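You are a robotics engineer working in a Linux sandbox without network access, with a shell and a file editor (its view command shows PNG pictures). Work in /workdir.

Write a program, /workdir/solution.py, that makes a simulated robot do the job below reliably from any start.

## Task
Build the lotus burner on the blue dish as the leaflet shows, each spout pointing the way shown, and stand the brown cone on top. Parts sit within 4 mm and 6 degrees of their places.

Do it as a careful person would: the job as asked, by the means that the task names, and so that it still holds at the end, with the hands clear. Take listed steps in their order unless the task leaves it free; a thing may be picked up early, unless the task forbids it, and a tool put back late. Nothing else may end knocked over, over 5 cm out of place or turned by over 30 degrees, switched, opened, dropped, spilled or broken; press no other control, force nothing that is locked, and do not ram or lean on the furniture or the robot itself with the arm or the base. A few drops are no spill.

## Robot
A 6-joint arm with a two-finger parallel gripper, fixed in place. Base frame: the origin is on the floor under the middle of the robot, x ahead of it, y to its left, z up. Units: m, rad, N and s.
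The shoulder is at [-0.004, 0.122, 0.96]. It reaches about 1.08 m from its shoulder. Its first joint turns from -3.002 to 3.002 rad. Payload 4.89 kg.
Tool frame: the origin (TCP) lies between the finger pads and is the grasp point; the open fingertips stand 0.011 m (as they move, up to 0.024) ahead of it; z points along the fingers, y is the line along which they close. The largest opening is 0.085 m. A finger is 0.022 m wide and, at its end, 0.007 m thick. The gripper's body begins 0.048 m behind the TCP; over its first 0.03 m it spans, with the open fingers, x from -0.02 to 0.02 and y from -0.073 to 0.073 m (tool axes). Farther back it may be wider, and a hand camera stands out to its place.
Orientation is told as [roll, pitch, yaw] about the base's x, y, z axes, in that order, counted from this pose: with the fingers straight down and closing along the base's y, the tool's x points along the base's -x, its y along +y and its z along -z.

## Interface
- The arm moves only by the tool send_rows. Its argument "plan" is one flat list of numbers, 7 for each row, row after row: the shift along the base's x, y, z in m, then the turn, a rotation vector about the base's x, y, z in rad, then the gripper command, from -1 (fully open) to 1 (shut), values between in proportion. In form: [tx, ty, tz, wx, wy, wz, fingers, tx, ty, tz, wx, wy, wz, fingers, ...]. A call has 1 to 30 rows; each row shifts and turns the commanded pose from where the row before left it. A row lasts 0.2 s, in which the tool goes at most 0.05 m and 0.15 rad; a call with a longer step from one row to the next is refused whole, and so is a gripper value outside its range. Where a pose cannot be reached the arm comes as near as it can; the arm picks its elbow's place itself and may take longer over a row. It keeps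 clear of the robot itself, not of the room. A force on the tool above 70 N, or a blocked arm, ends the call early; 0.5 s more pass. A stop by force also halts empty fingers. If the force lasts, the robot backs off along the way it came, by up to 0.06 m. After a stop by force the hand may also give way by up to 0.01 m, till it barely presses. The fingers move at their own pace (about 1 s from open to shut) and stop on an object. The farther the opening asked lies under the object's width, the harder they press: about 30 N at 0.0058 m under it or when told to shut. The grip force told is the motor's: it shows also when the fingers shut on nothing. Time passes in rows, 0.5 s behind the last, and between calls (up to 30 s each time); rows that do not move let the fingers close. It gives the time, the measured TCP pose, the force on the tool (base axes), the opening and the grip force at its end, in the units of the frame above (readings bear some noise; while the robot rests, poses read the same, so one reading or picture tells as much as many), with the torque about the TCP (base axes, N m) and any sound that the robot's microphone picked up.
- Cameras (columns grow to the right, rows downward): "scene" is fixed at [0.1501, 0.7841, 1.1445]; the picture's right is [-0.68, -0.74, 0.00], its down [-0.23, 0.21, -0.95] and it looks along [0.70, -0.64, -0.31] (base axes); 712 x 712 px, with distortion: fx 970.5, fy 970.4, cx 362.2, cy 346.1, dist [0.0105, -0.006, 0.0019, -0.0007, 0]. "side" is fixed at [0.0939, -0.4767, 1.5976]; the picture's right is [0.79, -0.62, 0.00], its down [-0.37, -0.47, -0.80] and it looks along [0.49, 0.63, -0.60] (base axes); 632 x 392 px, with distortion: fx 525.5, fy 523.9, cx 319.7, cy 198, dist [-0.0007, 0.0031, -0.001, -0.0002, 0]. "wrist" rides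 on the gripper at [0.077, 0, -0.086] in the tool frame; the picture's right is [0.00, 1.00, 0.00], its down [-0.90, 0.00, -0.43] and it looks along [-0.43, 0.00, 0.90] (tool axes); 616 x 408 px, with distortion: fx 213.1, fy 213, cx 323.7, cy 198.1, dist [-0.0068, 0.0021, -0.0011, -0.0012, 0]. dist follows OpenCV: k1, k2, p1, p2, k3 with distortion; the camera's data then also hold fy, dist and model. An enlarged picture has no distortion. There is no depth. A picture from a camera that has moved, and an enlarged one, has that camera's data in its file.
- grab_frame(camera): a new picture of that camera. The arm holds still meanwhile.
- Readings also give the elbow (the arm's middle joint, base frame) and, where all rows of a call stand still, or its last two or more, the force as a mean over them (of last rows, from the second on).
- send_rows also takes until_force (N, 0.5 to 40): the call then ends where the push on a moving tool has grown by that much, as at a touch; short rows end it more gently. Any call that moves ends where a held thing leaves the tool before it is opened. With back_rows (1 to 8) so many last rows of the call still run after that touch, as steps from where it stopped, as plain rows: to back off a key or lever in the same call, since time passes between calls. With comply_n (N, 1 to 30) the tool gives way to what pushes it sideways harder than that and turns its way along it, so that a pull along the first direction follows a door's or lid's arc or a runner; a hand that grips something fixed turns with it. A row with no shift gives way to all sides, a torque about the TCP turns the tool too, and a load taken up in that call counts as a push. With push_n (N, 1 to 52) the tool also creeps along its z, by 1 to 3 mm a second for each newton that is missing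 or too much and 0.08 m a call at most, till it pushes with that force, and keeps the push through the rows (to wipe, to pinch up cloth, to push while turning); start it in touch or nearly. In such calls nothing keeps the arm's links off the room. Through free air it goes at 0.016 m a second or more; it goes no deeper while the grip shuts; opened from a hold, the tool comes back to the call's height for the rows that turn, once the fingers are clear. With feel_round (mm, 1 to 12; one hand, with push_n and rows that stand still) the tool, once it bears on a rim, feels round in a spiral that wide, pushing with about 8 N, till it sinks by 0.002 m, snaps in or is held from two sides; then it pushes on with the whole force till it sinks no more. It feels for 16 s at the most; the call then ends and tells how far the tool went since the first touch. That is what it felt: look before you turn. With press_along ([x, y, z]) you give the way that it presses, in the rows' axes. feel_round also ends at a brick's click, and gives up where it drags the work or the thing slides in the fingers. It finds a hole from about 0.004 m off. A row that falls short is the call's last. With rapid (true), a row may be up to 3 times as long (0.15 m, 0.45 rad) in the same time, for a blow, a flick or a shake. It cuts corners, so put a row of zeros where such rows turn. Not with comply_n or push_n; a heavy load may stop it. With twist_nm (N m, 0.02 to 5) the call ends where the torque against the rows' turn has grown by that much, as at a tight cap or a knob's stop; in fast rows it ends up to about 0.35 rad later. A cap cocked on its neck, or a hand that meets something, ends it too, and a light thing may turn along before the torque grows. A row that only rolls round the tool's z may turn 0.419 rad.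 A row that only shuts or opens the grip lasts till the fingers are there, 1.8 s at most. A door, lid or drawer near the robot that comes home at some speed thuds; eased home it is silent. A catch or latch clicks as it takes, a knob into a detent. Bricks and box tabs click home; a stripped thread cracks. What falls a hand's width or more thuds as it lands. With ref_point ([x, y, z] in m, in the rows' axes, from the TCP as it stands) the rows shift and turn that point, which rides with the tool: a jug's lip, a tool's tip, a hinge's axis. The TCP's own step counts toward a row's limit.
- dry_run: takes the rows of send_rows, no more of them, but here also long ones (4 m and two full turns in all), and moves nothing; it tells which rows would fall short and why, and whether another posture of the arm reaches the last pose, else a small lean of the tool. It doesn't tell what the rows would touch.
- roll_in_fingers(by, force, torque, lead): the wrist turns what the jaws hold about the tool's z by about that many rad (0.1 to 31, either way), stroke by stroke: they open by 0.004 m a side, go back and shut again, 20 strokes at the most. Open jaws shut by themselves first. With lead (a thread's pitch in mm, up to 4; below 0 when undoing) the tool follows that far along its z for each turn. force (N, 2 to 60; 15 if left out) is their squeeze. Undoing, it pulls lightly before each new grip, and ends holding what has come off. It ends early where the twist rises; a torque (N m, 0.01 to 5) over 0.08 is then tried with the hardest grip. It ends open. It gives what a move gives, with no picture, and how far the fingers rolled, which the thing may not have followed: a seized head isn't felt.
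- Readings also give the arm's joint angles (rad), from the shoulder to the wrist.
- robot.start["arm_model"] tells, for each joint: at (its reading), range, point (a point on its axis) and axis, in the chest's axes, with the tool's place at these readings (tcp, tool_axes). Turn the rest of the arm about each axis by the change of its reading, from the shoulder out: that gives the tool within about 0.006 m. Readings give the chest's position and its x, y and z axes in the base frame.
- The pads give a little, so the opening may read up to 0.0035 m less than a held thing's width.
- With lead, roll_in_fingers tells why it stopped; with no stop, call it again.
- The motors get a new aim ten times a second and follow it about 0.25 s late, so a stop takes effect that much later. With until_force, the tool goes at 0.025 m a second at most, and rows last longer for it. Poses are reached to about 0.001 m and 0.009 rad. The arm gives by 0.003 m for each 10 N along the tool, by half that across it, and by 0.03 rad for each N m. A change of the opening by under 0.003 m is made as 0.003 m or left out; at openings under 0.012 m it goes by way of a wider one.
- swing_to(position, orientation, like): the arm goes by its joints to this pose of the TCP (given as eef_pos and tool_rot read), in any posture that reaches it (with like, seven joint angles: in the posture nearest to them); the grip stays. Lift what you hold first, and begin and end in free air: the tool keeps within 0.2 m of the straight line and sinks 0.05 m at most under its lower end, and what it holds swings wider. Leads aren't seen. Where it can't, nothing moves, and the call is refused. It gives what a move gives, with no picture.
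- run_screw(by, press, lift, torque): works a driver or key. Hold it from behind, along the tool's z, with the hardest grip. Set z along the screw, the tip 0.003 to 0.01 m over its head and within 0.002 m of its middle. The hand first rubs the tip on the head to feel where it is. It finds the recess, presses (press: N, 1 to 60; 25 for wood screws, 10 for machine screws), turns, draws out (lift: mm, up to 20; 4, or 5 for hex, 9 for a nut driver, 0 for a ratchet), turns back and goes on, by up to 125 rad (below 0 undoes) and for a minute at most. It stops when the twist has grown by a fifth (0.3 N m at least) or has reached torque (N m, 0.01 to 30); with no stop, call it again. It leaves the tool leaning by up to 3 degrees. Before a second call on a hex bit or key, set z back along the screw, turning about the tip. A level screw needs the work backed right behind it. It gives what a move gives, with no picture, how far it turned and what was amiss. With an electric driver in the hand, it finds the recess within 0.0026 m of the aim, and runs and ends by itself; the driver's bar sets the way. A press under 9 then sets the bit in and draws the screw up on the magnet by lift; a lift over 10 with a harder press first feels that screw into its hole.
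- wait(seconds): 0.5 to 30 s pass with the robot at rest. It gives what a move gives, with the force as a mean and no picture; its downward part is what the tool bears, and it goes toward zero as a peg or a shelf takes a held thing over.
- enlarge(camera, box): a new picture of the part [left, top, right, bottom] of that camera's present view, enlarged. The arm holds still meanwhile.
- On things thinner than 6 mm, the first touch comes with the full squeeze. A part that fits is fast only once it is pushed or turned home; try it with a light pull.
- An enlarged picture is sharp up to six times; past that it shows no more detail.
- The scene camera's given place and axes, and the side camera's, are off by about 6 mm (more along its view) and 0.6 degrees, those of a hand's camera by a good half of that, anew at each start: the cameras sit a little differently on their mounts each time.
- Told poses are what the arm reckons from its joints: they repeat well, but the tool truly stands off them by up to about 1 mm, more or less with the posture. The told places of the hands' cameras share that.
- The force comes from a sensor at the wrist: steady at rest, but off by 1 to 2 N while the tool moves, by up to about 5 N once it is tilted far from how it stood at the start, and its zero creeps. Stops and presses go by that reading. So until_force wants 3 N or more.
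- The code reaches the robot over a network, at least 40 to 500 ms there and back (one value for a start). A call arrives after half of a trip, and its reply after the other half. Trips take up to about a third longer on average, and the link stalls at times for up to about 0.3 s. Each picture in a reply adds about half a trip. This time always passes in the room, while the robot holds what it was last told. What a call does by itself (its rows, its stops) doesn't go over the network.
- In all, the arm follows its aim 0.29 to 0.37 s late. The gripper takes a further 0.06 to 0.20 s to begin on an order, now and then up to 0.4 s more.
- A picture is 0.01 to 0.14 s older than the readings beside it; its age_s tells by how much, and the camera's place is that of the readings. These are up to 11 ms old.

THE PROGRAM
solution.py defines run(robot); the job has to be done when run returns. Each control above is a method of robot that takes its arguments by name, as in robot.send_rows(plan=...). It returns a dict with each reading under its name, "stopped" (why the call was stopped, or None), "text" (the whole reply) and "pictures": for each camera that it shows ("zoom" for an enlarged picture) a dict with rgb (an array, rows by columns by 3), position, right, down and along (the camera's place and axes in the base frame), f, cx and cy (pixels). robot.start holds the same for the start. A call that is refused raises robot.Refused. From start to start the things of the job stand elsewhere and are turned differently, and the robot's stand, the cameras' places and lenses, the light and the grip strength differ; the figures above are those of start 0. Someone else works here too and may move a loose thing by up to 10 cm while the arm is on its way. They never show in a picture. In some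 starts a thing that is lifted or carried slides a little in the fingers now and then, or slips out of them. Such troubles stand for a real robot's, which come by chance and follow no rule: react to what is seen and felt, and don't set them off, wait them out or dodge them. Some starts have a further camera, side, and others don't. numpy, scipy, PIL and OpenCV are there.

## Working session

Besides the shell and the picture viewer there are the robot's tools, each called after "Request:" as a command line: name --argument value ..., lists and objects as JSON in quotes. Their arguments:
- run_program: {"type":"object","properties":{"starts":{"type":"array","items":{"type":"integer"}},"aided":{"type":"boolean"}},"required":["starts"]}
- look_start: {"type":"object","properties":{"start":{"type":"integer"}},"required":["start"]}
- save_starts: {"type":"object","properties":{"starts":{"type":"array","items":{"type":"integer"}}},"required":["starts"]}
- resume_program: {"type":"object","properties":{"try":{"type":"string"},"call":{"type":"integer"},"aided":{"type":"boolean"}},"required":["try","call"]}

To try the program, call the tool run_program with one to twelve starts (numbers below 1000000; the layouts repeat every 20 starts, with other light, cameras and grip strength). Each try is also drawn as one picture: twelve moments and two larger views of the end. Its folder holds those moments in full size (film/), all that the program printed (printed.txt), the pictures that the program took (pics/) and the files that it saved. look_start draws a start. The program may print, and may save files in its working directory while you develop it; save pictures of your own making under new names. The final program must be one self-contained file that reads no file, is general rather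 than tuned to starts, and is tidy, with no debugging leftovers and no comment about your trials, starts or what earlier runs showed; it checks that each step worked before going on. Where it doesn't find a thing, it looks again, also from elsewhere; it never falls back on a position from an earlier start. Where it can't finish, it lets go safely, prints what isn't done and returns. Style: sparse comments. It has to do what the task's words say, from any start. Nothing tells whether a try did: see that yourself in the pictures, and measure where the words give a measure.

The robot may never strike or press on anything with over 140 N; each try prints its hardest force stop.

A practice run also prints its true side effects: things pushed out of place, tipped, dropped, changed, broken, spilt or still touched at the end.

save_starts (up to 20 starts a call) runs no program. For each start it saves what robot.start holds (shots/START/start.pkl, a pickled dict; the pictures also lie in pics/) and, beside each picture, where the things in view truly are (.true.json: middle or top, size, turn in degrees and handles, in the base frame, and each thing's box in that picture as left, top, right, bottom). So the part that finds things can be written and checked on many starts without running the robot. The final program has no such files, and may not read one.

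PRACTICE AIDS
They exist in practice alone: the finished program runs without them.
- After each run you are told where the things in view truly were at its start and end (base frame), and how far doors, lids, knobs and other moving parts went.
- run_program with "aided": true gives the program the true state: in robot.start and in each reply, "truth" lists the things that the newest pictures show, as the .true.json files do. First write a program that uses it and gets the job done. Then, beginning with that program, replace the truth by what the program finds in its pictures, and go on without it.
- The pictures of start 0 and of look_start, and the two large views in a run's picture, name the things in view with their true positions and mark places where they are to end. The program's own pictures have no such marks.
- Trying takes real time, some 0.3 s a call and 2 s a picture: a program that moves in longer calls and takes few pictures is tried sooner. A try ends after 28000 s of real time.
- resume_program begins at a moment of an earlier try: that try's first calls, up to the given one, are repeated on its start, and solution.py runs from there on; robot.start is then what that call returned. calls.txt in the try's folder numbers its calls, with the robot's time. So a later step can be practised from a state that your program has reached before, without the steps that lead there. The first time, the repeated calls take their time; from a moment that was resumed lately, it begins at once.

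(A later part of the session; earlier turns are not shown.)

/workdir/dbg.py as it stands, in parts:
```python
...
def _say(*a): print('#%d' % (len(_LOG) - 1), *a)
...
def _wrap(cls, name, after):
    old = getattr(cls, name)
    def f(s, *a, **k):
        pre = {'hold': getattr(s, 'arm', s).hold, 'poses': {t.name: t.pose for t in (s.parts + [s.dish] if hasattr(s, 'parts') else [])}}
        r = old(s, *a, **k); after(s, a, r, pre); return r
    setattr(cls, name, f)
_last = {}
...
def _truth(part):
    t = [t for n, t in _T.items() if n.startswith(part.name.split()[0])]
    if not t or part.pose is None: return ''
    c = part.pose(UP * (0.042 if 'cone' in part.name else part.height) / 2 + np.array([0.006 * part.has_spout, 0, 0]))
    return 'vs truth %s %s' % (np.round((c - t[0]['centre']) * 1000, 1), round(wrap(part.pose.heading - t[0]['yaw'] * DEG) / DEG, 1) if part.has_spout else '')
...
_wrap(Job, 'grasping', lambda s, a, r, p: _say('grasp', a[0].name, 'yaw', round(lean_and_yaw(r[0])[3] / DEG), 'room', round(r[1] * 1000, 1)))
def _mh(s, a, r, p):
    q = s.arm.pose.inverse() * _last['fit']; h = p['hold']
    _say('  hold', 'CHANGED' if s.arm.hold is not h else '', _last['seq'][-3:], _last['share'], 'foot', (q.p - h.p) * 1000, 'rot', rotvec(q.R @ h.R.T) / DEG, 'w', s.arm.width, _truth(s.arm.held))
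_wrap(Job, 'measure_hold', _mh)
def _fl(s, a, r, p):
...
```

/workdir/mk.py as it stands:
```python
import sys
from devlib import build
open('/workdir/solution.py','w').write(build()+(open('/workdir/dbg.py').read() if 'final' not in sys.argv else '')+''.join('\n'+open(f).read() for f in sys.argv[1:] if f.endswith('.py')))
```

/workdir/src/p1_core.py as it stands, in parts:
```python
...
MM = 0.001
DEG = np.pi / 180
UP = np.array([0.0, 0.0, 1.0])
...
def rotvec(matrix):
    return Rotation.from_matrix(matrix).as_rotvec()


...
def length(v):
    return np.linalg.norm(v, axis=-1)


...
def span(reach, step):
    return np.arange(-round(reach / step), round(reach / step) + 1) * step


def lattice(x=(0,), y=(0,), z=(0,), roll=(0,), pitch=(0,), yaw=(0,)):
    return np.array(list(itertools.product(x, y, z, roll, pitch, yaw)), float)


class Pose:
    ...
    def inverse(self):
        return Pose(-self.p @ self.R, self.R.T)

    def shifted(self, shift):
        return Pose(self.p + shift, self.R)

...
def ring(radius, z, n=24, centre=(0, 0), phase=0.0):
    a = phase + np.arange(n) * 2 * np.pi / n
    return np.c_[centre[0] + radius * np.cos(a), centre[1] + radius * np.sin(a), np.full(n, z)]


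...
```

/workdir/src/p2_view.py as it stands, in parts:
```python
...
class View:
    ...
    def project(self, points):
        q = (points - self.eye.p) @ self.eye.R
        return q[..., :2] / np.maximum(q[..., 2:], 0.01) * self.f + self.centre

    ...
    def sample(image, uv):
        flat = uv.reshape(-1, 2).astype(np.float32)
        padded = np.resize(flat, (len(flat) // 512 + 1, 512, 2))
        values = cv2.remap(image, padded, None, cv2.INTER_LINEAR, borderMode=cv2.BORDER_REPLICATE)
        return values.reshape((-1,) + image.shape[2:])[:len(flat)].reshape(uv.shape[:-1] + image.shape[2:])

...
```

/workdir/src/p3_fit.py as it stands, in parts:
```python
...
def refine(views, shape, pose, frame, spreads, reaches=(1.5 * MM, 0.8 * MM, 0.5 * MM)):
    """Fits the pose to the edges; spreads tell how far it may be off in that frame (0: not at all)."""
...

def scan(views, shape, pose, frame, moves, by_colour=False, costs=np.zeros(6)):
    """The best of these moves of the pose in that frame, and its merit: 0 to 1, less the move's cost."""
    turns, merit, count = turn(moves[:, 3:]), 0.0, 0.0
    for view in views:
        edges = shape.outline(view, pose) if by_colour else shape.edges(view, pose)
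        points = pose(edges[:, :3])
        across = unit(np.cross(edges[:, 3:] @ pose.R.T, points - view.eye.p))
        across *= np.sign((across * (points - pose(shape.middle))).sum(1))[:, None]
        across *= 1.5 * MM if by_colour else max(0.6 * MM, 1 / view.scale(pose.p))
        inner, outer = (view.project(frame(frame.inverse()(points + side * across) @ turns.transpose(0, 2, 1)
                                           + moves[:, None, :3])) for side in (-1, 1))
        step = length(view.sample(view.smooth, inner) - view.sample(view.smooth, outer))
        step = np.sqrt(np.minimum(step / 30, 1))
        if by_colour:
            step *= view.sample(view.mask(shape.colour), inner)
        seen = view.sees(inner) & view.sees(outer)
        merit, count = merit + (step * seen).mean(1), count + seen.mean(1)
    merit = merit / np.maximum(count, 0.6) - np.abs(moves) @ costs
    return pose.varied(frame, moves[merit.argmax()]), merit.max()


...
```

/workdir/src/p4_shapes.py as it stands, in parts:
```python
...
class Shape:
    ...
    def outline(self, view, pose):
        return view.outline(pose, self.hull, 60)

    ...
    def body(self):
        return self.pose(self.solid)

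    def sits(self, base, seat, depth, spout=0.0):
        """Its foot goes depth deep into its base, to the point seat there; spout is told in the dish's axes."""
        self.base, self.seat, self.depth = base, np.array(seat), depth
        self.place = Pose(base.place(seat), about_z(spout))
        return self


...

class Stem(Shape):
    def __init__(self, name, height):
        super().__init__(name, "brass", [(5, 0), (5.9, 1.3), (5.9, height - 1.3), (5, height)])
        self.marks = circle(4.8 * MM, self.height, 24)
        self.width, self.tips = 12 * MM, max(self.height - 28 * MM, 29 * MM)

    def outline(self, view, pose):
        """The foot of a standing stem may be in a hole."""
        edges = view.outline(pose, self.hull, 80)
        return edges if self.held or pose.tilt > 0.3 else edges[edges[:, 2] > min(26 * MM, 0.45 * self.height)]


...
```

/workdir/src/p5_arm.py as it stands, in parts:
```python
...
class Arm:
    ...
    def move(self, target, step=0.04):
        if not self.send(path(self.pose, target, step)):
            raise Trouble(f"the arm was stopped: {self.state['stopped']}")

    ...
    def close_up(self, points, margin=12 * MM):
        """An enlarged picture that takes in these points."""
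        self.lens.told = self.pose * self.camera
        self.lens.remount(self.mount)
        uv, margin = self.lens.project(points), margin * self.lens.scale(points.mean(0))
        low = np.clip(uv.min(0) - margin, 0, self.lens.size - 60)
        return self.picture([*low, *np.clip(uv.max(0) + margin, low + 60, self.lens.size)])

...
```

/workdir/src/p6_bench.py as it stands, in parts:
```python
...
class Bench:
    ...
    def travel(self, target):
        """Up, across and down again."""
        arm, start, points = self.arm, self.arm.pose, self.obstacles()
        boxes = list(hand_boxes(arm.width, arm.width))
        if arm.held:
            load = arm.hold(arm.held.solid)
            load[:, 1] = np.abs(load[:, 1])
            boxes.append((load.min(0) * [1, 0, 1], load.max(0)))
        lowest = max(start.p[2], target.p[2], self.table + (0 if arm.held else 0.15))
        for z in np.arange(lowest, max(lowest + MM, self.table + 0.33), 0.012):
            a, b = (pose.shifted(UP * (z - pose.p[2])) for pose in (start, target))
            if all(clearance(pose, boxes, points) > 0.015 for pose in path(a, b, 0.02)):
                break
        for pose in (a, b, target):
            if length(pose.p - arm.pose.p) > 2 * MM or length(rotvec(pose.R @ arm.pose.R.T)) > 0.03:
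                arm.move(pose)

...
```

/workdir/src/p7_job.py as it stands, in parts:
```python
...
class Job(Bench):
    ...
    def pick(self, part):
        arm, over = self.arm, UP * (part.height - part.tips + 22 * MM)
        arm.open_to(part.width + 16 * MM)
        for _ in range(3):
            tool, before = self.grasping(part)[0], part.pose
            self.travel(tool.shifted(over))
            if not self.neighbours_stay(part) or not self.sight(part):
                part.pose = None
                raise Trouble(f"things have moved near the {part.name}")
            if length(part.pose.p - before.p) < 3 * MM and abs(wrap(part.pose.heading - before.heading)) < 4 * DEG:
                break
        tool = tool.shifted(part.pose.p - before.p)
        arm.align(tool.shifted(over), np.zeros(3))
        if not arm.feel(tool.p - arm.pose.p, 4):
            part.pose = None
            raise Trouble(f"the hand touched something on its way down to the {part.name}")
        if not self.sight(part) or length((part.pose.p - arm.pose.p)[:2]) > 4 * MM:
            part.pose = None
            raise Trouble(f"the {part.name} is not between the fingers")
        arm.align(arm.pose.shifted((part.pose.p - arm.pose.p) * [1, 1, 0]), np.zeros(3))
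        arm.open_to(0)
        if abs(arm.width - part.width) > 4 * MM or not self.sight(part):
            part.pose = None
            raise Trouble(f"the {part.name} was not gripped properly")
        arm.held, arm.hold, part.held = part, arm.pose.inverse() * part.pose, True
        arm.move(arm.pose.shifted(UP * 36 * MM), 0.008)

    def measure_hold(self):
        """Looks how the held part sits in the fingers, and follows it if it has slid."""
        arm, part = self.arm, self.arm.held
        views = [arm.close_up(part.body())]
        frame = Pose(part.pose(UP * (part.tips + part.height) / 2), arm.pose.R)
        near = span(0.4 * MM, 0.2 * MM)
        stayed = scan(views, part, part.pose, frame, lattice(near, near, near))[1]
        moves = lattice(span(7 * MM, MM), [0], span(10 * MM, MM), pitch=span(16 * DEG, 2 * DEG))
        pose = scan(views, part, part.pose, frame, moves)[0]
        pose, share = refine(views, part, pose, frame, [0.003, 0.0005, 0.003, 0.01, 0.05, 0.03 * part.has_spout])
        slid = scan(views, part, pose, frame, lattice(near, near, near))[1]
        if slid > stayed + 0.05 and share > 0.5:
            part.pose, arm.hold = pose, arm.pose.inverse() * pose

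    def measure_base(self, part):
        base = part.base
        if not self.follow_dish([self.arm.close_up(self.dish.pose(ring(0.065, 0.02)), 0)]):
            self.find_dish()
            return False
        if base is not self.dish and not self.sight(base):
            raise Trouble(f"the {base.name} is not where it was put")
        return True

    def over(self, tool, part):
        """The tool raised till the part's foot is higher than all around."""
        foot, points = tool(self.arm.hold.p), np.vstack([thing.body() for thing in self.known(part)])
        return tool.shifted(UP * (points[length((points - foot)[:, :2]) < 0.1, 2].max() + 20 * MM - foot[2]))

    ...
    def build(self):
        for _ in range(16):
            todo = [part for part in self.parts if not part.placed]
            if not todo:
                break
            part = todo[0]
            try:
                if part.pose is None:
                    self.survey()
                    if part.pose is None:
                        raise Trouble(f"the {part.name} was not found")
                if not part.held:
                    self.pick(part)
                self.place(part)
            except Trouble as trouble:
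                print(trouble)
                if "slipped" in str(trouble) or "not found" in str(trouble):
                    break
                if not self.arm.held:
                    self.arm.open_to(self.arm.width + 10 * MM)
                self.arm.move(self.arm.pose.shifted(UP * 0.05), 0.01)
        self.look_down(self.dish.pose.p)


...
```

View /workdir/tmp/v.png

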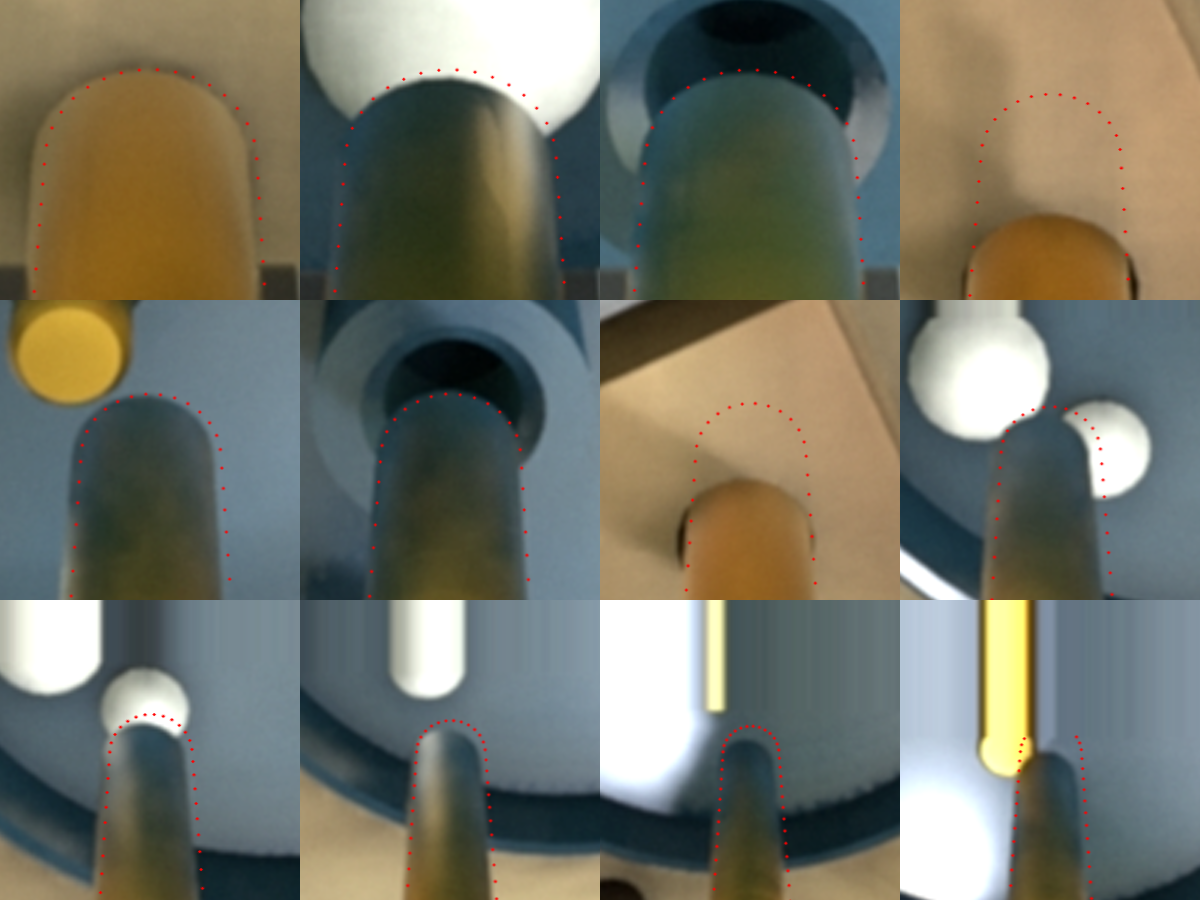

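```bash
cd /workdir && python3 - <<'EOF'
import re
def sub(f,a,b,n=1):
    s=open(f).read(); assert s.count(a)>=1,(f,a); open(f,'w').write(s.replace(a,b) if n==0 else s.replace(a,b,n))
sub('src/p3_fit.py','costs=np.zeros(6)):','costs=0.0):')
sub('src/p3_fit.py','- np.abs(moves) @ costs','- costs')
sub('src/p4_shapes.py','''    def sits(self''','''    def in_hand(self, view, tool):
        """Its pose between the fingers, where it may have slid or swung, and whether the view bears that out."""
        frame = Pose(self.pose(UP * (self.tips + self.height) / 2), tool.R)
        moves = lattice(span(4 * MM, MM), [0], np.arange(-6, 22) * MM, pitch=span(24 * DEG, 3 * DEG))
        costs = np.minimum(np.abs(moves) @ [20, 0, 20, 0, 0.5, 0], 0.06)
        pose = scan([view], self, self.pose, frame, moves, costs=costs)[0]
        pose, share = refine([view], self, pose, frame, [0.002, 0.001, 0.002, 0.01, 0.03, 0.05 * self.has_spout])
        return pose, share > 0.5

    def sits(self''')
sub('src/p4_shapes.py','''        self.width, self.tips = 12 * MM, max(self.height - 28 * MM, 29 * MM)
''','''        self.width, self.tips = 12 * MM, max(self.height - 42 * MM, 26 * MM)
        self.foot = Foot("foot", "brass", [(5, 0), (5.9, 1.3), (5.9, 30)])
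''')
sub('src/p4_shapes.py','''class Stem(Shape):''','''class Foot(Shape):
    def edges(self, view, pose):
        edges = view.outline(pose, self.hull, 120)
        return edges[edges[:, 2] < 8 * MM]


class Stem(Shape):''')
sub('src/p4_shapes.py','''        return edges if self.held or pose.tilt > 0.3 else edges[edges[:, 2] > min(26 * MM, 0.45 * self.height)]
''','''        return edges if pose.tilt > 0.3 else edges[edges[:, 2] > min(26 * MM, 0.45 * self.height)]

    def in_hand(self, view, tool):
        """Its sides mirror the room; its top is an even, yellow disc."""
        shifts = lattice(y=span(0.6 * MM, 0.3 * MM), z=np.arange(-10, 45, 0.5) * MM)[:, :3] @ tool.R.T
        middle, inner, outer = (view.sample(view.smooth, view.project(self.pose(ring(r * MM, self.height))
                                                                      + shifts[:, None])) for r in (2.4, 4.1, 5.5))
        merit = (np.minimum(length(inner - outer) / 40, 1).mean(1)
                 * np.minimum(4 - 4 * (inner[..., 2] / inner[..., 1]).mean(1), 1)
                 - length(middle - middle.mean(1, keepdims=True)).mean(1) / 60)
        return self.pose.shifted(shifts[merit.argmax()]), merit.max() > 0.5

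    def swung(self, view, tool):
        """Its pose, turned about its top till its foot is where the view shows it."""
        moves = lattice(roll=span(1.2 * MM, 0.3 * MM), pitch=span(18 * MM, 0.3 * MM))
        return scan([view], self.foot, self.pose, Pose(self.pose(UP * self.height), tool.R), moves / self.height,
                    costs=np.minimum(50 * length(moves), 0.2))[0]
''')
s=open('src/p7_job.py').read()
a=s.index('    def measure_hold'); b=s.index('    def measure_base')
s=s[:a]+'''    def measure_hold(self, foot_free=True):
        """Looks how the held part sits in the fingers, and follows it if it has slid."""
        arm, part = self.arm, self.arm.held
        view = arm.close_up(np.vstack([part.body(), part.body() + 20 * MM * arm.pose.axis]), 8 * MM)
        pose, seen = part.in_hand(view, arm.pose)
        if seen:
            part.pose = pose
            if foot_free and isinstance(part, Stem):
                part.pose = part.swung(view, arm.pose)
            arm.hold = arm.pose.inverse() * part.pose
        return seen

'''+s[b:]
s=s.replace('''        arm.move(arm.pose.shifted(UP * 36 * MM), 0.008)
''','''        for _ in range(3):
            arm.move(arm.pose.shifted(UP * (self.table + 36 * MM - part.pose.p[2])), 0.008)
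            self.measure_hold(False)
            if part.pose.p[2] > self.table + 30 * MM:
                break
''')
s=s.replace('''            part = todo[0]
''','''            part = self.arm.held or todo[0]
''')
s=s.replace('''                if "slipped" in str(trouble) or "not found" in str(trouble):
                    break
''','''                if "not found" in str(trouble):
                    break
''')
s=s.replace(".max() + 20 * MM - foot[2]))",".max() + 25 * MM - foot[2]))")
open('src/p7_job.py','w').write(s)
sub('src/p6_bench.py','load.max(0)))','load.max(0) + 0.015 * UP))')
s=open('dbg.py').read()
a=s.index('def _mh'); b=s.index("_wrap(Job, 'measure_hold'")
s=s[:a]+'''def _mh(s, a, r, p):
    q = s.arm.hold; h = p['hold']
    _say('  hold', r, _last['seq'][-1], _last['share'], 'foot', (q.p - h.p) * 1000, 'rot', rotvec(q.R @ h.R.T) / DEG, 'w', s.arm.width, _truth(s.arm.held))
'''+s[b:]
open('dbg.py','w').write(s)
EOF
python3 mk.py && python3 -c "import solution"
```

```text
(no output)
```

Request:
run_program --starts '[110,111,112]' --aided true

```text
start 110: the program ran to its end; ended at 348 s after 293 calls; force stops 0; side effects: none; picture: runs/007_start110/film.png
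truly, at the start (base frame, m): short brass stem middle [0.604, 0.214, 0.763], turned 78.0 degrees; green leaf bowl middle [0.826, 0.068, 0.755], turned 11.0 degrees; medium brass stem middle [0.718, 0.479, 0.781], turned 95.0 degrees; yellow leaf bowl middle [0.697, 0.115, 0.755], turned -61.0 degrees; long brass stem middle [0.762, 0.483, 0.799], turned 95.0 degrees; pink leaf bowl middle [0.833, 0.153, 0.755], turned -120.0 degrees; brown smoke-fall cone middle [0.658, 0.272, 0.761], turned -168.0 degrees; sampler box left lid wing middle [0.687, -0.163, 0.741], turned to 0.0 degrees (shut 90.0, open 0.0); sampler box lid flap middle [0.778, -0.056, 0.741], turned to 0.0 degrees (shut 90.0, open 0.0); sampler box lid middle [0.788, -0.157, 0.741], turned to 0.0 degrees (shut 90.0, open 0.0); sampler box left back ear middle [0.687, -0.274, 0.741], turned to 0.0 degrees (shut 90.0, open 0.0); sampler box right lid wing middle [0.888, -0.144, 0.741], turned to 0.0 degrees (shut 90.0, open 0.0); sampler box back wall middle [0.798, -0.263, 0.741], turned to -0.0 degrees (shut 90.0, open 0.0)
truly, at the end (base frame, m): short brass stem middle [0.759, 0.313, 0.772], turned 76.0 degrees; green leaf bowl middle [0.753, 0.314, 0.796], turned 168.0 degrees; medium brass stem middle [0.799, 0.291, 0.79], turned 77.0 degrees; yellow leaf bowl middle [0.795, 0.293, 0.832], turned 152.0 degrees; long brass stem middle [0.8, 0.338, 0.808], turned 91.0 degrees; pink leaf bowl middle [0.8, 0.332, 0.868], turned -90.0 degrees; brown smoke-fall cone middle [0.8, 0.337, 0.892], turned -171.0 degrees; blue pond dish middle [0.768, 0.318, 0.754], turned -85.0 degrees; burner leaflet middle [0.971, 0.276, 0.873], turned -84.0 degrees
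truly, parts that move: sampler box left lid wing turns from 90 (shut) to 0 (open) degrees: 0 at the start, 0 to 0 on the way, 0 at the end; sampler box lid flap turns from 90 (shut) to 0 (open) degrees: 0 at the start, 0 to 0 on the way, 0 at the end; sampler box lid turns from 90 (shut) to 0 (open) degrees: 0 at the start, 0 to 0 on the way, 0 at the end; sampler box left back ear turns from 90 (shut) to 0 (open) degrees: 0 at the start, 0 to 0 on the way, 0 at the end; sampler box right lid wing turns from 90 (shut) to 0 (open) degrees: 0 at the start, 0 to 0 on the way, 0 at the end; sampler box back wall turns from 90 (shut) to 0 (open) degrees: -0 at the start, -0 to -0 on the way, -0 at the end; sampler box right back ear turns from 90 (shut) to 0 (open) degrees: 0 at the start, 0 to 0 on the way, 0 at the end
]
#200   sight medium stem True 0.94 0.67 [0.78 0.06] 0.0 vs truth [ 0.7 -0.9  0.2] 
#201   hold True 0.85 0.8 foot [-1.29 -0.15 -1.4 ] rot [-0.03 -2.09  0.17] w 0.0505 vs truth [-0.3  0.2  1.4] 0.4
#207   hold True 0.91 0.79 foot [ 0.15 -0.12 -0.15] rot [-0.12 -0.54  0.04] w 0.0505 vs truth [-0.1  0.   0.9] -0.2
#210   feel False [-0.01  0.44  0.93] F [0.2, 0.4, 1.0]
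#214   sight yellow bowl True 0.88 0.87 [-0.14 -0.27] 0.0 vs truth [-0.8  0.1  1.1] -0.1
#214 PLACED yellow bowl [0.18 0.1 ] t 266.1
#216 grasp pink bowl yaw -8 room 14.5
#221   sight pink bowl True 0.95 0.82 [0.36 0.17] -123.1 vs truth [ 0.3 -0.1  1. ] 0.1
#221 grasp pink bowl yaw 40 room 14.4
#226   sight pink bowl True 0.96 0.8 [-0.42  0.09] -0.1 vs truth [-0.1  0.   1. ] -0.0
#229   sight pink bowl True 0.85 0.74 [0.15 0.11] -0.2 vs truth [0.  0.1 1. ] -0.2
#233   sight pink bowl True 0.75 0.75 [-0.63  0.06] 0.7 vs truth [-0.6 -0.8  1. ] -0.5
#235   hold True 0.93 0.79 foot [-0.29 -0.18  0.31] rot [ 0.06 -0.76 -0.24] w 0.0453 vs truth [ 0.2 -0.4  1.1] -0.3
#239   dish True 0.98 [0.13 0.31 0.03]
#240   sight long stem True 0.74 0.7 [-0.14  0.22] 0.0 vs truth [-0.2 -0.5  0.8] 
#241   hold True 0.89 0.84 foot [0.   0.39 0.04] rot [-0.11 -0.08  0.09] w 0.0453 vs truth [-0.6 -0.2  0.8] -0.4
#247   hold True 0.91 0.8 foot [-0.35 -0.33 -0.1 ] rot [0.05 0.21 0.02] w 0.0453 vs truth [-0.1 -0.3  1.1] -0.3
#249   feel False [0.81 0.6  0.04] F [0.3, 0.5, 1.3]
#253   sight pink bowl True 0.86 0.85 [-0.84 -0.77] 1.1 vs truth [-0.2 -0.7  0.8] 0.4
#253 PLACED pink bowl [0.46 0.89] t 307.4
#255 grasp brown cone yaw 48 room 13.9
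#259   sight brown cone True 0.96 0.75 [0.62 1.07] 0.0 vs truth [0.1 0.4 1. ] 
#262   sight brown cone True 0.95 0.6 [-0.21 -0.09] 0.0 vs truth [-0.1  0.3  1. ] 
#269   sight brown cone True 0.92 0.7 [-0.6   0.94] 0.0 vs truth [0.3 0.3 1. ] 
#271   hold True 0.98 0.89 foot [ 0.43  0.03 -0.29] rot [-0.22  0.84  0.  ] w 0.018 vs truth [0.3 0.3 1.5] 
#275   dish True 0.98 [ 0.03  0.   -0.06]
#276   sight pink bowl True 0.96 0.86 [0.22 0.18] -1.1 vs truth [-0.1 -0.6  0.8] -0.8
#277   hold True 0.99 0.74 foot [-0.25  0.04  0.18] rot [-0.08  0.16 -0.  ] w 0.018 vs truth [-0.1 -0.2  2.1] 
#283   hold True 0.97 0.71 foot [-0.17  0.14 -0.36] rot [-0.07  0.11 -0.  ] w 0.018 vs truth [0.4 0.7 1.6] 
#286   feel False [0.05 0.04 1.53] F [0.1, 0.2, 1.0]
#290   sight brown cone True 0.89 0.62 [-0.3  -0.72] 0.0 vs truth [-0.2 -0.2  2.4] 
#290 PLACED brown cone [1.57 0.  ] t 345.0
cpu 26 calls 294

start 111: the program ran to its end; ended at 652 s after 397 calls; force stops 0; side effects: none; picture: runs/007_start111/film.png
truly, at the start (base frame, m): short brass stem middle [0.582, 0.135, 0.763], turned -53.0 degrees; green leaf bowl middle [0.648, 0.037, 0.755], turned 62.0 degrees; medium brass stem middle [0.69, 0.352, 0.781], turned 90.0 degrees; yellow leaf bowl middle [0.712, -0.075, 0.755], turned -84.0 degrees; long brass stem middle [0.735, 0.352, 0.799], turned 90.0 degrees; pink leaf bowl middle [0.609, 0.313, 0.755], turned -172.0 degrees; brown smoke-fall cone middle [0.561, 0.186, 0.761], turned -150.0 degrees; sampler box lid flap middle [0.703, -0.186, 0.741], turned to 0.0 degrees (shut 90.0, open 0.0); sampler box left lid wing middle [0.602, -0.285, 0.741], turned to 0.0 degrees (shut 90.0, open 0.0); sampler box lid middle [0.703, -0.288, 0.741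], turned to 0.0 degrees (shut 90.0, open 0.0); blue pond dish middle [0.726, 0.187, 0.754], turned -90.0 degrees; sampler box left back ear middle [0.593, -0.395, 0.741], turned to 0.0 degrees (shut 90.0, open 0.0)
truly, at the end (base frame, m): short brass stem middle [0.716, 0.183, 0.772], turned -52.0 degrees; green leaf bowl middle [0.711, 0.185, 0.796], turned 159.0 degrees; medium brass stem middle [0.755, 0.157, 0.79], turned 91.0 degrees; yellow leaf bowl middle [0.751, 0.16, 0.832], turned 146.0 degrees; long brass stem middle [0.76, 0.204, 0.808], turned 91.0 degrees; pink leaf bowl middle [0.76, 0.199, 0.868], turned -96.0 degrees; brown smoke-fall cone middle [0.761, 0.204, 0.892], turned -146.0 degrees; blue pond dish middle [0.726, 0.187, 0.754], turned -90.0 degrees; burner leaflet middle [0.937, 0.181, 0.873], turned -90.0 degrees
truly, parts that move: sampler box lid flap turns from 90 (shut) to 0 (open) degrees: 0 at the start, 0 to 0 on the way, 0 at the end; sampler box left lid wing turns from 90 (shut) to 0 (open) degrees: 0 at the start, 0 to 0 on the way, 0 at the end; sampler box lid turns from 90 (shut) to 0 (open) degrees: 0 at the start, 0 to 0 on the way, 0 at the end; sampler box left back ear turns from 90 (shut) to 0 (open) degrees: 0 at the start, 0 to 0 on the way, 0 at the end; sampler box right lid wing turns from 90 (shut) to 0 (open) degrees: 0 at the start, 0 to 0 on the way, 0 at the end; sampler box back wall turns from 90 (shut) to 0 (open) degrees: -0 at the start, -0 to -0 on the way, -0 at the end; sampler box right back ear turns from 90 (shut) to 0 (open) degrees: 0 at the start, 0 to 0 on the way, 0 at the end
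0.07 -0.04  0.03] w 0.0516 vs truth [-0.4 -0.7 -1.3] -0.1
#304   dish True 0.97 [-0.23  0.02 -0.02]
#305   sight medium stem True 0.85 0.82 [-0.86 -0.65] -0.0 vs truth [ 0.7 -0.2 -3.1] 
#306   hold True 0.74 0.56 foot [-0.97 -0.31  1.39] rot [ 0.09 -0.08  1.91] w 0.0508 vs truth [-0.1 -0.1 -2.1] 2.9
#312   hold True 0.83 0.69 foot [ 0.56 -0.2  -0.77] rot [0.3 0.3 2.5] w 0.0508 vs truth [-0.1  0.5 -1.9] -0.0
#317   feel False [0.82 0.43 1.16] F [0.9, 0.4, 0.3]
#321   sight yellow bowl True 0.89 0.83 [-1.25 -0.03] -0.6 vs truth [-0.6  0.6 -2. ] -0.1
#321 PLACED yellow bowl [0.5  0.66] t 536.9
#323 grasp pink bowl yaw 28 room 13.3
#328   sight pink bowl True 0.89 0.93 [-0.04  0.14] -0.3 vs truth [-0.4 -0.  -1.5] -0.5
#334   sight pink bowl True 0.87 0.86 [-0.22 -0.05] 0.0 vs truth [-0.6 -0.1 -1.5] -0.4
#338   sight pink bowl True 0.88 0.84 [-0.1   0.29] -0.2 vs truth [-0.7 -0.8 -1.5] -0.6
#340   hold True 0.94 0.87 foot [-0.42  0.02  0.17] rot [-0.06 -0.21  0.16] w 0.0451 vs truth [-0.4  0.3 -1.3] -0.8
#344   dish True 0.96 [ 0.17  0.23 -0.01]
#345   sight long stem True 0.74 0.99 [-0.01 -0.88] -0.0 vs truth [ 0.3 -0.6 -1. ] 
#346   hold True 0.9 0.89 foot [-0.27  0.25 -0.07] rot [ 0.12 -0.23 -0.01] w 0.0451 vs truth [-0.1 -1.5 -1.6] -0.8
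#355   hold True 0.92 0.87 foot [0.65 0.07 0.14] rot [-0.12  0.56 -0.08] w 0.0451 vs truth [-0.4 -1.3 -2.2] 0.3
#357   feel False [ 0.56 -0.24 -1.24] F [0.6, 0.2, 0.4]
#361   sight pink bowl True 0.86 0.84 [-0.43  0.88] 0.2 vs truth [-0.1 -0.9 -2.2] 0.5
#361 PLACED pink bowl [0.78 0.38] t 596.9
#363 grasp brown cone yaw 104 room 14.0
#367   sight brown cone True 0.92 0.78 [-0.8   1.23] 0.0 vs truth [-1.3  0.8 -1.5] 
#370   sight brown cone True 0.71 0.73 [-0.06  0.33] 0.0 vs truth [-1.4  1.1 -1.5] 
#374   sight brown cone True 0.59 0.63 [-0.56 -0.13] 0.0 vs truth [-0.9  1.  -1.5] 
#376   hold True 0.96 0.75 foot [ 0.47  0.16 -0.52] rot [0.22 0.14 0.  ] w 0.0189 vs truth [-1.   0.3 -1.6] 
#380   dish True 1.0 [-0.25  0.18  0.04]
#381   sight pink bowl True 0.96 0.9 [-0.04 -0.56] -0.5 vs truth [-0.1 -1.2 -2.2] 0.0
#382   hold True 0.9 0.87 foot [-0.07 -0.39  1.05] rot [-0.23 -0.26 -0.  ] w 0.0181 vs truth [ 0.1 -0.5 -1. ] 
#388   hold True 0.95 0.81 foot [ 0.31  0.35 -0.1 ] rot [-0.26  0.91  0.  ] w 0.0181 vs truth [-0.8 -0.3 -0.3] 
#390   feel False [0.08 0.07 2.  ] F [1.1, 0.7, 0.9]
#394   sight brown cone True 0.92 0.78 [-0.07  0.23] 0.0 vs truth [-0.4  0.  -0.2] 
#394 PLACED brown cone [1.31 0.  ] t 645.4
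cpu 52 calls 398

start 112: the program ran to its end; ended at 376 s after 317 calls; force stops 0; side effects: none; picture: runs/007_start112/film.png
truly, at the start (base frame, m): short brass stem middle [0.739, 0.331, 0.763], turned 142.0 degrees; green leaf bowl middle [0.584, -0.019, 0.755], turned 41.0 degrees; medium brass stem middle [0.671, 0.376, 0.781], turned 90.0 degrees; yellow leaf bowl middle [0.74, 0.042, 0.755], turned -87.0 degrees; long brass stem middle [0.716, 0.375, 0.799], turned 90.0 degrees; pink leaf bowl middle [0.553, 0.293, 0.755], turned -2.0 degrees; brown smoke-fall cone middle [0.642, 0.331, 0.761], turned 93.0 degrees; sampler box left lid wing middle [0.576, -0.26, 0.741], turned to 0.0 degrees (shut 90.0, open 0.0); sampler box lid flap middle [0.678, -0.162, 0.741], turned to 0.0 degrees (shut 90.0, open 0.0); sampler box lid middle [0.677, -0.264, 0.741], turned to 0.0 degrees (shut 90.0, open 0.0); sampler box left back ear middle [0.566, -0.37, 0.741], turned to 0.0 degrees (shut 90.0, open 0.0)
truly, at the end (base frame, m): short brass stem middle [0.695, 0.207, 0.772], turned 141.0 degrees; green leaf bowl middle [0.69, 0.208, 0.796], turned 162.0 degrees; medium brass stem middle [0.734, 0.18, 0.79], turned 85.0 degrees; yellow leaf bowl middle [0.73, 0.183, 0.832], turned 146.0 degrees; long brass stem middle [0.739, 0.227, 0.808], turned 100.0 degrees; pink leaf bowl middle [0.739, 0.222, 0.868], turned -96.0 degrees; brown smoke-fall cone middle [0.74, 0.226, 0.892], turned 87.0 degrees; blue pond dish middle [0.705, 0.21, 0.754], turned -90.0 degrees; burner leaflet middle [0.907, 0.215, 0.873], turned -91.0 degrees
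truly, parts that move: sampler box left lid wing turns from 90 (shut) to 0 (open) degrees: 0 at the start, 0 to 0 on the way, 0 at the end; sampler box lid flap turns from 90 (shut) to 0 (open) degrees: 0 at the start, 0 to 0 on the way, 0 at the end; sampler box lid turns from 90 (shut) to 0 (open) degrees: 0 at the start, 0 to 0 on the way, 0 at the end; sampler box left back ear turns from 90 (shut) to 0 (open) degrees: 0 at the start, 0 to 0 on the way, 0 at the end; sampler box right lid wing turns from 90 (shut) to 0 (open) degrees: 0 at the start, 0 to 0 on the way, 0 at the end; sampler box back wall turns from 90 (shut) to 0 (open) degrees: -0 at the start, -0 to -0 on the way, -0 at the end; sampler box right back ear turns from 90 (shut) to 0 (open) degrees: 0 at the start, 0 to 0 on the way, 0 at the end
.4 -0.5] -0.2
#202   feel False [ 0.47  0.16 -0.14] F [-0.9, 0.2, 0.3]
#206   sight yellow bowl True 0.81 0.9 [-0.74 -0.22] -0.1 vs truth [-0.9  1.  -0.9] 0.1
#206 PLACED yellow bowl [0.24 0.03] t 251.1
#208 grasp pink bowl yaw -16 room 14.5
#213   sight pink bowl True 0.96 0.91 [-0.05  0.33] -0.5 vs truth [ 0.2  0.1 -0.9] -0.3
#219   sight pink bowl True 0.95 0.86 [-0.31 -0.08] -0.1 vs truth [-0.1  0.  -0.9] -0.5
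#223   sight pink bowl True 0.96 0.81 [ 0.22 -0.56] 0.2 vs truth [ 0.1 -0.5 -0.9] -0.3
#225   hold True 0.91 0.87 foot [-0.06 -0.01 -0.43] rot [ 0.06 -0.61  0.07] w 0.0455 vs truth [-0.1  0.4 -1.3] -0.3
#229   dish True 0.97 [ 0.17  0.02 -0.02]
#230   sight long stem True 0.73 0.77 [-0.13 -0.05] -0.0 vs truth [ 0.3  0.3 -1.2] 
#231   hold True 0.9 0.85 foot [-0.63 -0.08  0.35] rot [-0.01 -0.08  0.06] w 0.0455 vs truth [-0.7 -0.6 -1.4] -0.4
#240   hold True 0.9 0.9 foot [0.54 0.3  0.1 ] rot [-0.05  0.07  0.11] w 0.0455 vs truth [-0.2 -0.1 -1.8] -0.5
#242   feel False [ 0.25 -0.3  -0.32] F [-1.3, -0.5, 0.2]
#246   sight pink bowl True 0.9 0.85 [-0.14  0.35] -0.0 vs truth [-0.3 -0.6 -1.5] -0.6
#246 PLACED pink bowl [0.64 0.24] t 294.0
#248 grasp brown cone yaw -92 room 13.9
#252   sight brown cone True 0.89 0.55 [-0.11 -0.36] 0.0 vs truth [-0.3  0.5 -0.9] 
#255   sight brown cone True 0.64 0.58 [-0.16 -0.16] 0.0 vs truth [-0.5  0.3 -0.9] 
#259   sight brown cone False 0.61 0.43 [2.87 1.06] 0.0 vs truth [-0.5  0.3 -0.9] 
the brown cone was not gripped properly
#273 survey [('bro', [642.0, 332.0])] ['leaflet', 'rack']
#275 grasp brown cone yaw 88 room 13.7
#279   sight brown cone True 0.85 0.48 [-0.22  0.06] 0.0 vs truth [-0.4  0.8 -0.9] 
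#285   sight brown cone True 0.94 0.48 [-0.    0.37] 0.0 vs truth [-0.4  1.2 -0.9] 
#292   sight brown cone True 0.76 0.59 [-0.52 -0.06] 0.0 vs truth [-0.9  1.1 -0.9] 
#294   hold True 0.92 0.62 foot [ 0.23 -0.31 -0.76] rot [-0.03  0.82  0.  ] w 0.0185 vs truth [-0.5  0.3 -0.1] 
#297   dish True 0.98 [ 0.03 -0.05  0.01]
#298   sight pink bowl True 0.95 0.88 [0.67 0.26] -0.0 vs truth [ 0.  -0.5 -1.5] -0.7
#299   hold True 0.97 0.61 foot [0.56 0.18 0.16] rot [-0.11  0.41 -0.  ] w 0.0185 vs truth [-0.4  0.2 -0.8] 
#305   hold True 0.96 0.61 foot [-0.49  0.12  0.11] rot [0.03 0.25 0.  ] w 0.0185 vs truth [ 0.2  1.1 -0.3] 
#310   feel False [ 0.35 -0.64  1.43] F [-0.8, -0.4, 0.9]
#314   sight brown cone True 0.91 0.68 [-0.14  0.87] 0.0 vs truth [-0.1  1.7 -0.1] 
#314 PLACED brown cone [1.17 0.  ] t 372.1
cpu 27 calls 318
```

```bash
cd /workdir && ls runs/007_start111 && cat runs/007_start111/printed.txt | head -130 | cut -c1-170
```

```text
calls.txt
film
film.png
log.pkl
pics
printed.txt
solution.py
#25 cal [726.07 186.76 738.5 ] -89.7 [-0.96 -4.67  4.93  1.02 -0.46 -0.73]
#25 survey [('sho', [582.0, 134.0]), ('med', [690.0, 351.0]), ('lon', [735.0, 352.0]), ('gre', [646.0, 32.0]), ('yel', [711.0, -69.0]), ('pin', [615.0, 314.0]), ('bro', [
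#27 grasp short stem yaw 96 room 14.0
#31   sight short stem True 0.95 0.96 [-0.25  0.36] 0.0 vs truth [-0.7 -0.4 -1.5] 
#35   sight short stem False 0.85 0.36 [ 0.69 -8.69] 0.0 vs truth [-0.7 -0.4 -1.5] 
the short stem is not between the fingers
#49 survey [('sho', [581.0, 134.0]), ('med', [690.0, 352.0]), ('lon', [735.0, 352.0]), ('gre', [646.0, 32.0]), ('yel', [711.0, -69.0]), ('pin', [615.0, 314.0]), ('bro', [
#51 grasp short stem yaw 0 room 14.0
#55   sight short stem True 1.0 0.96 [0.06 0.11] 0.0 vs truth [-0.5 -0.6 -1.5] 
#61   sight short stem True 1.0 0.96 [-0.01  0.12] 0.0 vs truth [-0.5 -0.5 -1.5] 
#65   sight short stem True 0.99 0.77 [0.15 0.61] 0.0 vs truth [-0.4  0.1 -1.5] 
#67   hold True 1.0 0.77 foot [-0.   0.   0.5] rot [-0.  0. -0.] w 0.0116 vs truth [-0.3  0.3 -2.4] 
#71   dish True 0.96 [ 0.18 -0.18 -0.01]
#72   hold True 0.85 0.96 foot [ 0.  -0.6 -1. ] rot [ 0. -0. -0.] w 0.0116 vs truth [ 0.4 -0.4 -1.4] 
#81   hold True 0.91 0.96 foot [0.3 0.6 0.5] rot [-0.75  0.37 -0.  ] w 0.0116 vs truth [-0.5  0.1 -1.7] 
#83   feel False [-0.06  0.47 -0.2 ] F [0.2, 0.7, 0.2]
#87   sight short stem True 0.88 0.87 [ 0.21 -0.5 ] 0.0 vs truth [ 0.2 -0.4 -1.7] 
#87 PLACED short stem [0.25 0.  ] t 145.8
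#89 grasp medium stem yaw 0 room 14.0
#94   sight medium stem True 1.0 0.91 [-0.23  0.02] 0.0 vs truth [ 0.  -0.5 -1.5] 
#98   sight medium stem True 1.0 0.83 [-0.65  0.1 ] 0.0 vs truth [-0.6 -0.4 -1.5] 
#102   sight medium stem False 0.34 0.34 [-6.88 -0.06] 0.0 vs truth [-0.6 -0.4 -1.5] 
the medium stem was not gripped properly
#116 survey [('med', [690.0, 352.0]), ('lon', [735.0, 352.0]), ('gre', [646.0, 32.0]), ('yel', [712.0, -69.0]), ('pin', [615.0, 314.0]), ('bro', [560.0, 186.0])] ['leafle
#118 grasp medium stem yaw 0 room 14.0
#122   sight medium stem True 1.0 0.98 [-0.59  0.15] 0.0 vs truth [-0.3 -0.2 -1.5] 
#126   sight medium stem True 0.99 0.78 [ 0.12 -0.18] 0.0 vs truth [-0.1 -0.4 -1.5] 
#130   sight medium stem False 0.5 0.53 [-5.77 -0.46] 0.0 vs truth [-0.1 -0.4 -1.5] 
the medium stem was not gripped properly
#144 survey [('med', [690.0, 352.0]), ('lon', [735.0, 352.0]), ('gre', [646.0, 32.0]), ('yel', [712.0, -69.0]), ('pin', [615.0, 314.0]), ('bro', [561.0, 186.0])] ['leafle
#146 grasp medium stem yaw 0 room 14.0
#150   sight medium stem True 1.0 0.91 [-0.52  0.  ] 0.0 vs truth [-0.2 -0.4 -1.5] 
#155   sight medium stem True 0.99 0.94 [ 0.35 -0.28] 0.0 vs truth [ 0.1 -0.7 -1.5] 
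#162   sight medium stem False 0.45 0.69 [5.27 0.08] 0.0 vs truth [ 0.1 -0.7 -1.5] 
the medium stem was not gripped properly
#176 survey [('med', [690.0, 351.0]), ('lon', [735.0, 352.0]), ('gre', [646.0, 32.0]), ('yel', [712.0, -69.0]), ('pin', [615.0, 314.0]), ('bro', [561.0, 186.0])] ['leafle
#178 grasp medium stem yaw 0 room 14.0
#182   sight medium stem True 1.0 0.91 [-0.08  0.17] 0.0 vs truth [ 0.2 -0.5 -1.5] 
#185   sight medium stem True 1.0 0.84 [-0.38 -0.19] 0.0 vs truth [-0.2 -0.7 -1.5] 
#192   sight medium stem True 0.52 0.5 [2.95 0.56] 0.0 vs truth [ 2.8 -0.1 -1.5] 
#194   hold True 0.84 0.5 foot [ 0.  -0.3  2. ] rot [-0. -0. -0.] w 0.0119 vs truth [ 2.9 -0.2 -3.5] 
#197   dish True 1.0 [ 0.16 -0.25 -0.05]
#198   hold True 0.89 1.0 foot [ 0.9   0.6  -0.01] rot [-0.    0.63 -0.  ] w 0.0119 vs truth [ 1.8 -0.8 -4.1] 
#203   hold True 0.86 1.0 foot [ 0.6  -0.3  -0.01] rot [0.42 0.42 0.  ] w 0.0119 vs truth [ 1.8 -0.1 -3.5] 
#208   feel False [ 0.46  0.5  -1.64] F [0.9, 1.0, 0.8]
#212   sight medium stem True 0.83 0.71 [ 0.95 -0.24] 0.0 vs truth [ 1.5 -0.1 -3.1] 
#212 PLACED medium stem [2.18 0.  ] t 360.6
#214 grasp long stem yaw 0 room 14.0
#218   sight long stem True 0.98 0.75 [-0.09  0.32] 0.0 vs truth [ 0.1  0.  -1.5] 
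#224   sight long stem True 0.99 0.96 [-0.1  -0.32] 0.0 vs truth [-0.  -0.3 -1.5] 
#228   sight long stem True 0.98 0.64 [-0.02  0.47] 0.0 vs truth [-0.   0.2 -1.5] 
#230   hold True 0.98 0.64 foot [ 0.  -0.3 -0.5] rot [-0.  0. -0.] w 0.0119 vs truth [-0.4 -0.3 -0.8] 
#233   dish True 0.98 [-0.    0.18  0.02]
#234   hold True 0.97 0.98 foot [ 0. -0. -0.] rot [-0.15 -0.    0.  ] w 0.0119 vs truth [-0.3 -0.4 -1.1] 
#239   hold True 0.92 0.98 foot [0. 0. 0.] rot [ 0.15 -0.    0.  ] w 0.0119 vs truth [-0.8 -0.1 -1.2] 
#244   feel False [0.39 0.08 0.5 ] F [0.7, 0.6, 0.8]
#248   sight long stem True 0.74 0.84 [-0.29  0.11] 0.0 vs truth [ 0.2 -0.1 -1. ] 
#248 PLACED long stem [0.55 0.  ] t 417.1
#250 grasp green bowl yaw -96 room 14.4
#254   sight green bowl True 0.93 0.9 [-0.42  0.26] -3.4 vs truth [ 0.1  0.6 -1.5] 0.1
#259   sight green bowl True 0.97 0.82 [0.39 0.11] -0.0 vs truth [ 0.5  0.7 -1.5] 0.1
#263   sight green bowl True 0.91 0.81 [-0.11  0.03] -0.0 vs truth [ 0.4  0.8 -1.5] 0.0
#265   hold True 0.87 0.82 foot [-0.04 -0.32  0.02] rot [ 0.23 -0.31  0.09] w 0.0572 vs truth [ 0.6  1.  -1.4] -0.0
#269   dish True 0.96 [-0.32 -0.13 -0.  ]
#270   sight short stem True 0.99 0.97 [ 0.15 -0.01] -0.0 vs truth [ 0.4 -0.2 -1.7] 
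#271   hold True 0.84 0.53 foot [-0.57  0.29  0.89] rot [-0.05 -0.84  0.1 ] w 0.0564 vs truth [-0.4 -0.1 -2.2] 3.1
#278   hold False 0.85 0.49 foot [0. 0. 0.] rot [ 0. -0.  0.] w 0.0564 vs truth [-1.1 -0.1 -1.7] 2.6
#280   feel False [ 0.12  0.26 -0.41] F [0.6, 0.5, 0.8]
#284   sight green bowl True 0.86 0.85 [-0.15  0.16] -3.1 vs truth [-0.3  0.3 -2.1] -0.0
#284 PLACED green bowl [0.77 3.31] t 478.4
#286 grasp yellow bowl yaw 64 room 13.4
#291   sight yellow bowl True 0.82 0.9 [-0.23 -0.51] 2.7 vs truth [-0.1 -0.7 -1.5] -0.0
#295   sight yellow bowl True 0.72 0.85 [-0.33 -0.26] -0.0 vs truth [-0.4 -0.9 -1.5] -0.0
#299   sight yellow bowl True 0.71 0.81 [-0.15  0.18] -0.1 vs truth [-0.6 -0.7 -1.5] -0.1
#301   hold True 0.86 0.79 foot [ 0.06  0.39 -0.34] rot [-0.07 -0.04  0.03] w 0.0516 vs truth [-0.4 -0.7 -1.3] -0.1
#304   dish True 0.97 [-0.23  0.02 -0.02]
#305   sight medium stem True 0.85 0.82 [-0.86 -0.65] -0.0 vs truth [ 0.7 -0.2 -3.1] 
#306   hold True 0.74 0.56 foot [-0.97 -0.31  1.39] rot [ 0.09 -0.08  1.91] w 0.0508 vs truth [-0.1 -0.1 -2.1] 2.9
#312   hold True 0.83 0.69 foot [ 0.56 -0.2  -0.77] rot [0.3 0.3 2.5] w 0.0508 vs truth [-0.1  0.5 -1.9] -0.0
#317   feel False [0.82 0.43 1.16] F [0.9, 0.4, 0.3]
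#321   sight yellow bowl True 0.89 0.83 [-1.25 -0.03] -0.6 vs truth [-0.6  0.6 -2. ] -0.1
#321 PLACED yellow bowl [0.5  0.66] t 536.9
#323 grasp pink bowl yaw 28 room 13.3
#328   sight pink bowl True 0.89 0.93 [-0.04  0.14] -0.3 vs truth [-0.4 -0.  -1.5] -0.5
#334   sight pink bowl True 0.87 0.86 [-0.22 -0.05] 0.0 vs truth [-0.6 -0.1 -1.5] -0.4
#338   sight pink bowl True 0.88 0.84 [-0.1   0.29] -0.2 vs truth [-0.7 -0.8 -1.5] -0.6
#340   hold True 0.94 0.87 foot [-0.42  0.02  0.17] rot [-0.06 -0.21  0.16] w 0.0451 vs truth [-0.4  0.3 -1.3] -0.8
#344   dish True 0.96 [ 0.17  0.23 -0.01]
#345   sight long stem True 0.74 0.99 [-0.01 -0.88] -0.0 vs truth [ 0.3 -0.6 -1. ] 
#346   hold True 0.9 0.89 foot [-0.27  0.25 -0.07] rot [ 0.12 -0.23 -0.01] w 0.0451 vs truth [-0.1 -1.5 -1.6] -0.8
#355   hold True 0.92 0.87 foot [0.65 0.07 0.14] rot [-0.12  0.56 -0.08] w 0.0451 vs truth [-0.4 -1.3 -2.2] 0.3
#357   feel False [ 0.56 -0.24 -1.24] F [0.6, 0.2, 0.4]
#361   sight pink bowl True 0.86 0.84 [-0.43  0.88] 0.2 vs truth [-0.1 -0.9 -2.2] 0.5
#361 PLACED pink bowl [0.78 0.38] t 596.9
#363 grasp brown cone yaw 104 room 14.0
#367   sight brown cone True 0.92 0.78 [-0.8   1.23] 0.0 vs truth [-1.3  0.8 -1.5] 
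#370   sight brown cone True 0.71 0.73 [-0.06  0.33] 0.0 vs truth [-1.4  1.1 -1.5] 
#374   sight brown cone True 0.59 0.63 [-0.56 -0.13] 0.0 vs truth [-0.9  1.  -1.5] 
#376   hold True 0.96 0.75 foot [ 0.47  0.16 -0.52] rot [0.22 0.14 0.  ] w 0.0189 vs truth [-1.   0.3 -1.6] 
#380   dish True 1.0 [-0.25  0.18  0.04]
#381   sight pink bowl True 0.96 0.9 [-0.04 -0.56] -0.5 vs truth [-0.1 -1.2 -2.2] 0.0
#382   hold True 0.9 0.87 foot [-0.07 -0.39  1.05] rot [-0.23 -0.26 -0.  ] w 0.0181 vs truth [ 0.1 -0.5 -1. ] 
#388   hold True 0.95 0.81 foot [ 0.31  0.35 -0.1 ] rot [-0.26  0.91  0.  ] w 0.0181 vs truth [-0.8 -0.3 -0.3] 
#390   feel False [0.08 0.07 2.  ] F [1.1, 0.7, 0.9]
#394   sight brown cone True 0.92 0.78 [-0.07  0.23] 0.0 vs truth [-0.4  0.  -0.2] 
#394 PLACED brown cone [1.31 0.  ] t 645.4
cpu 52 calls 398
```

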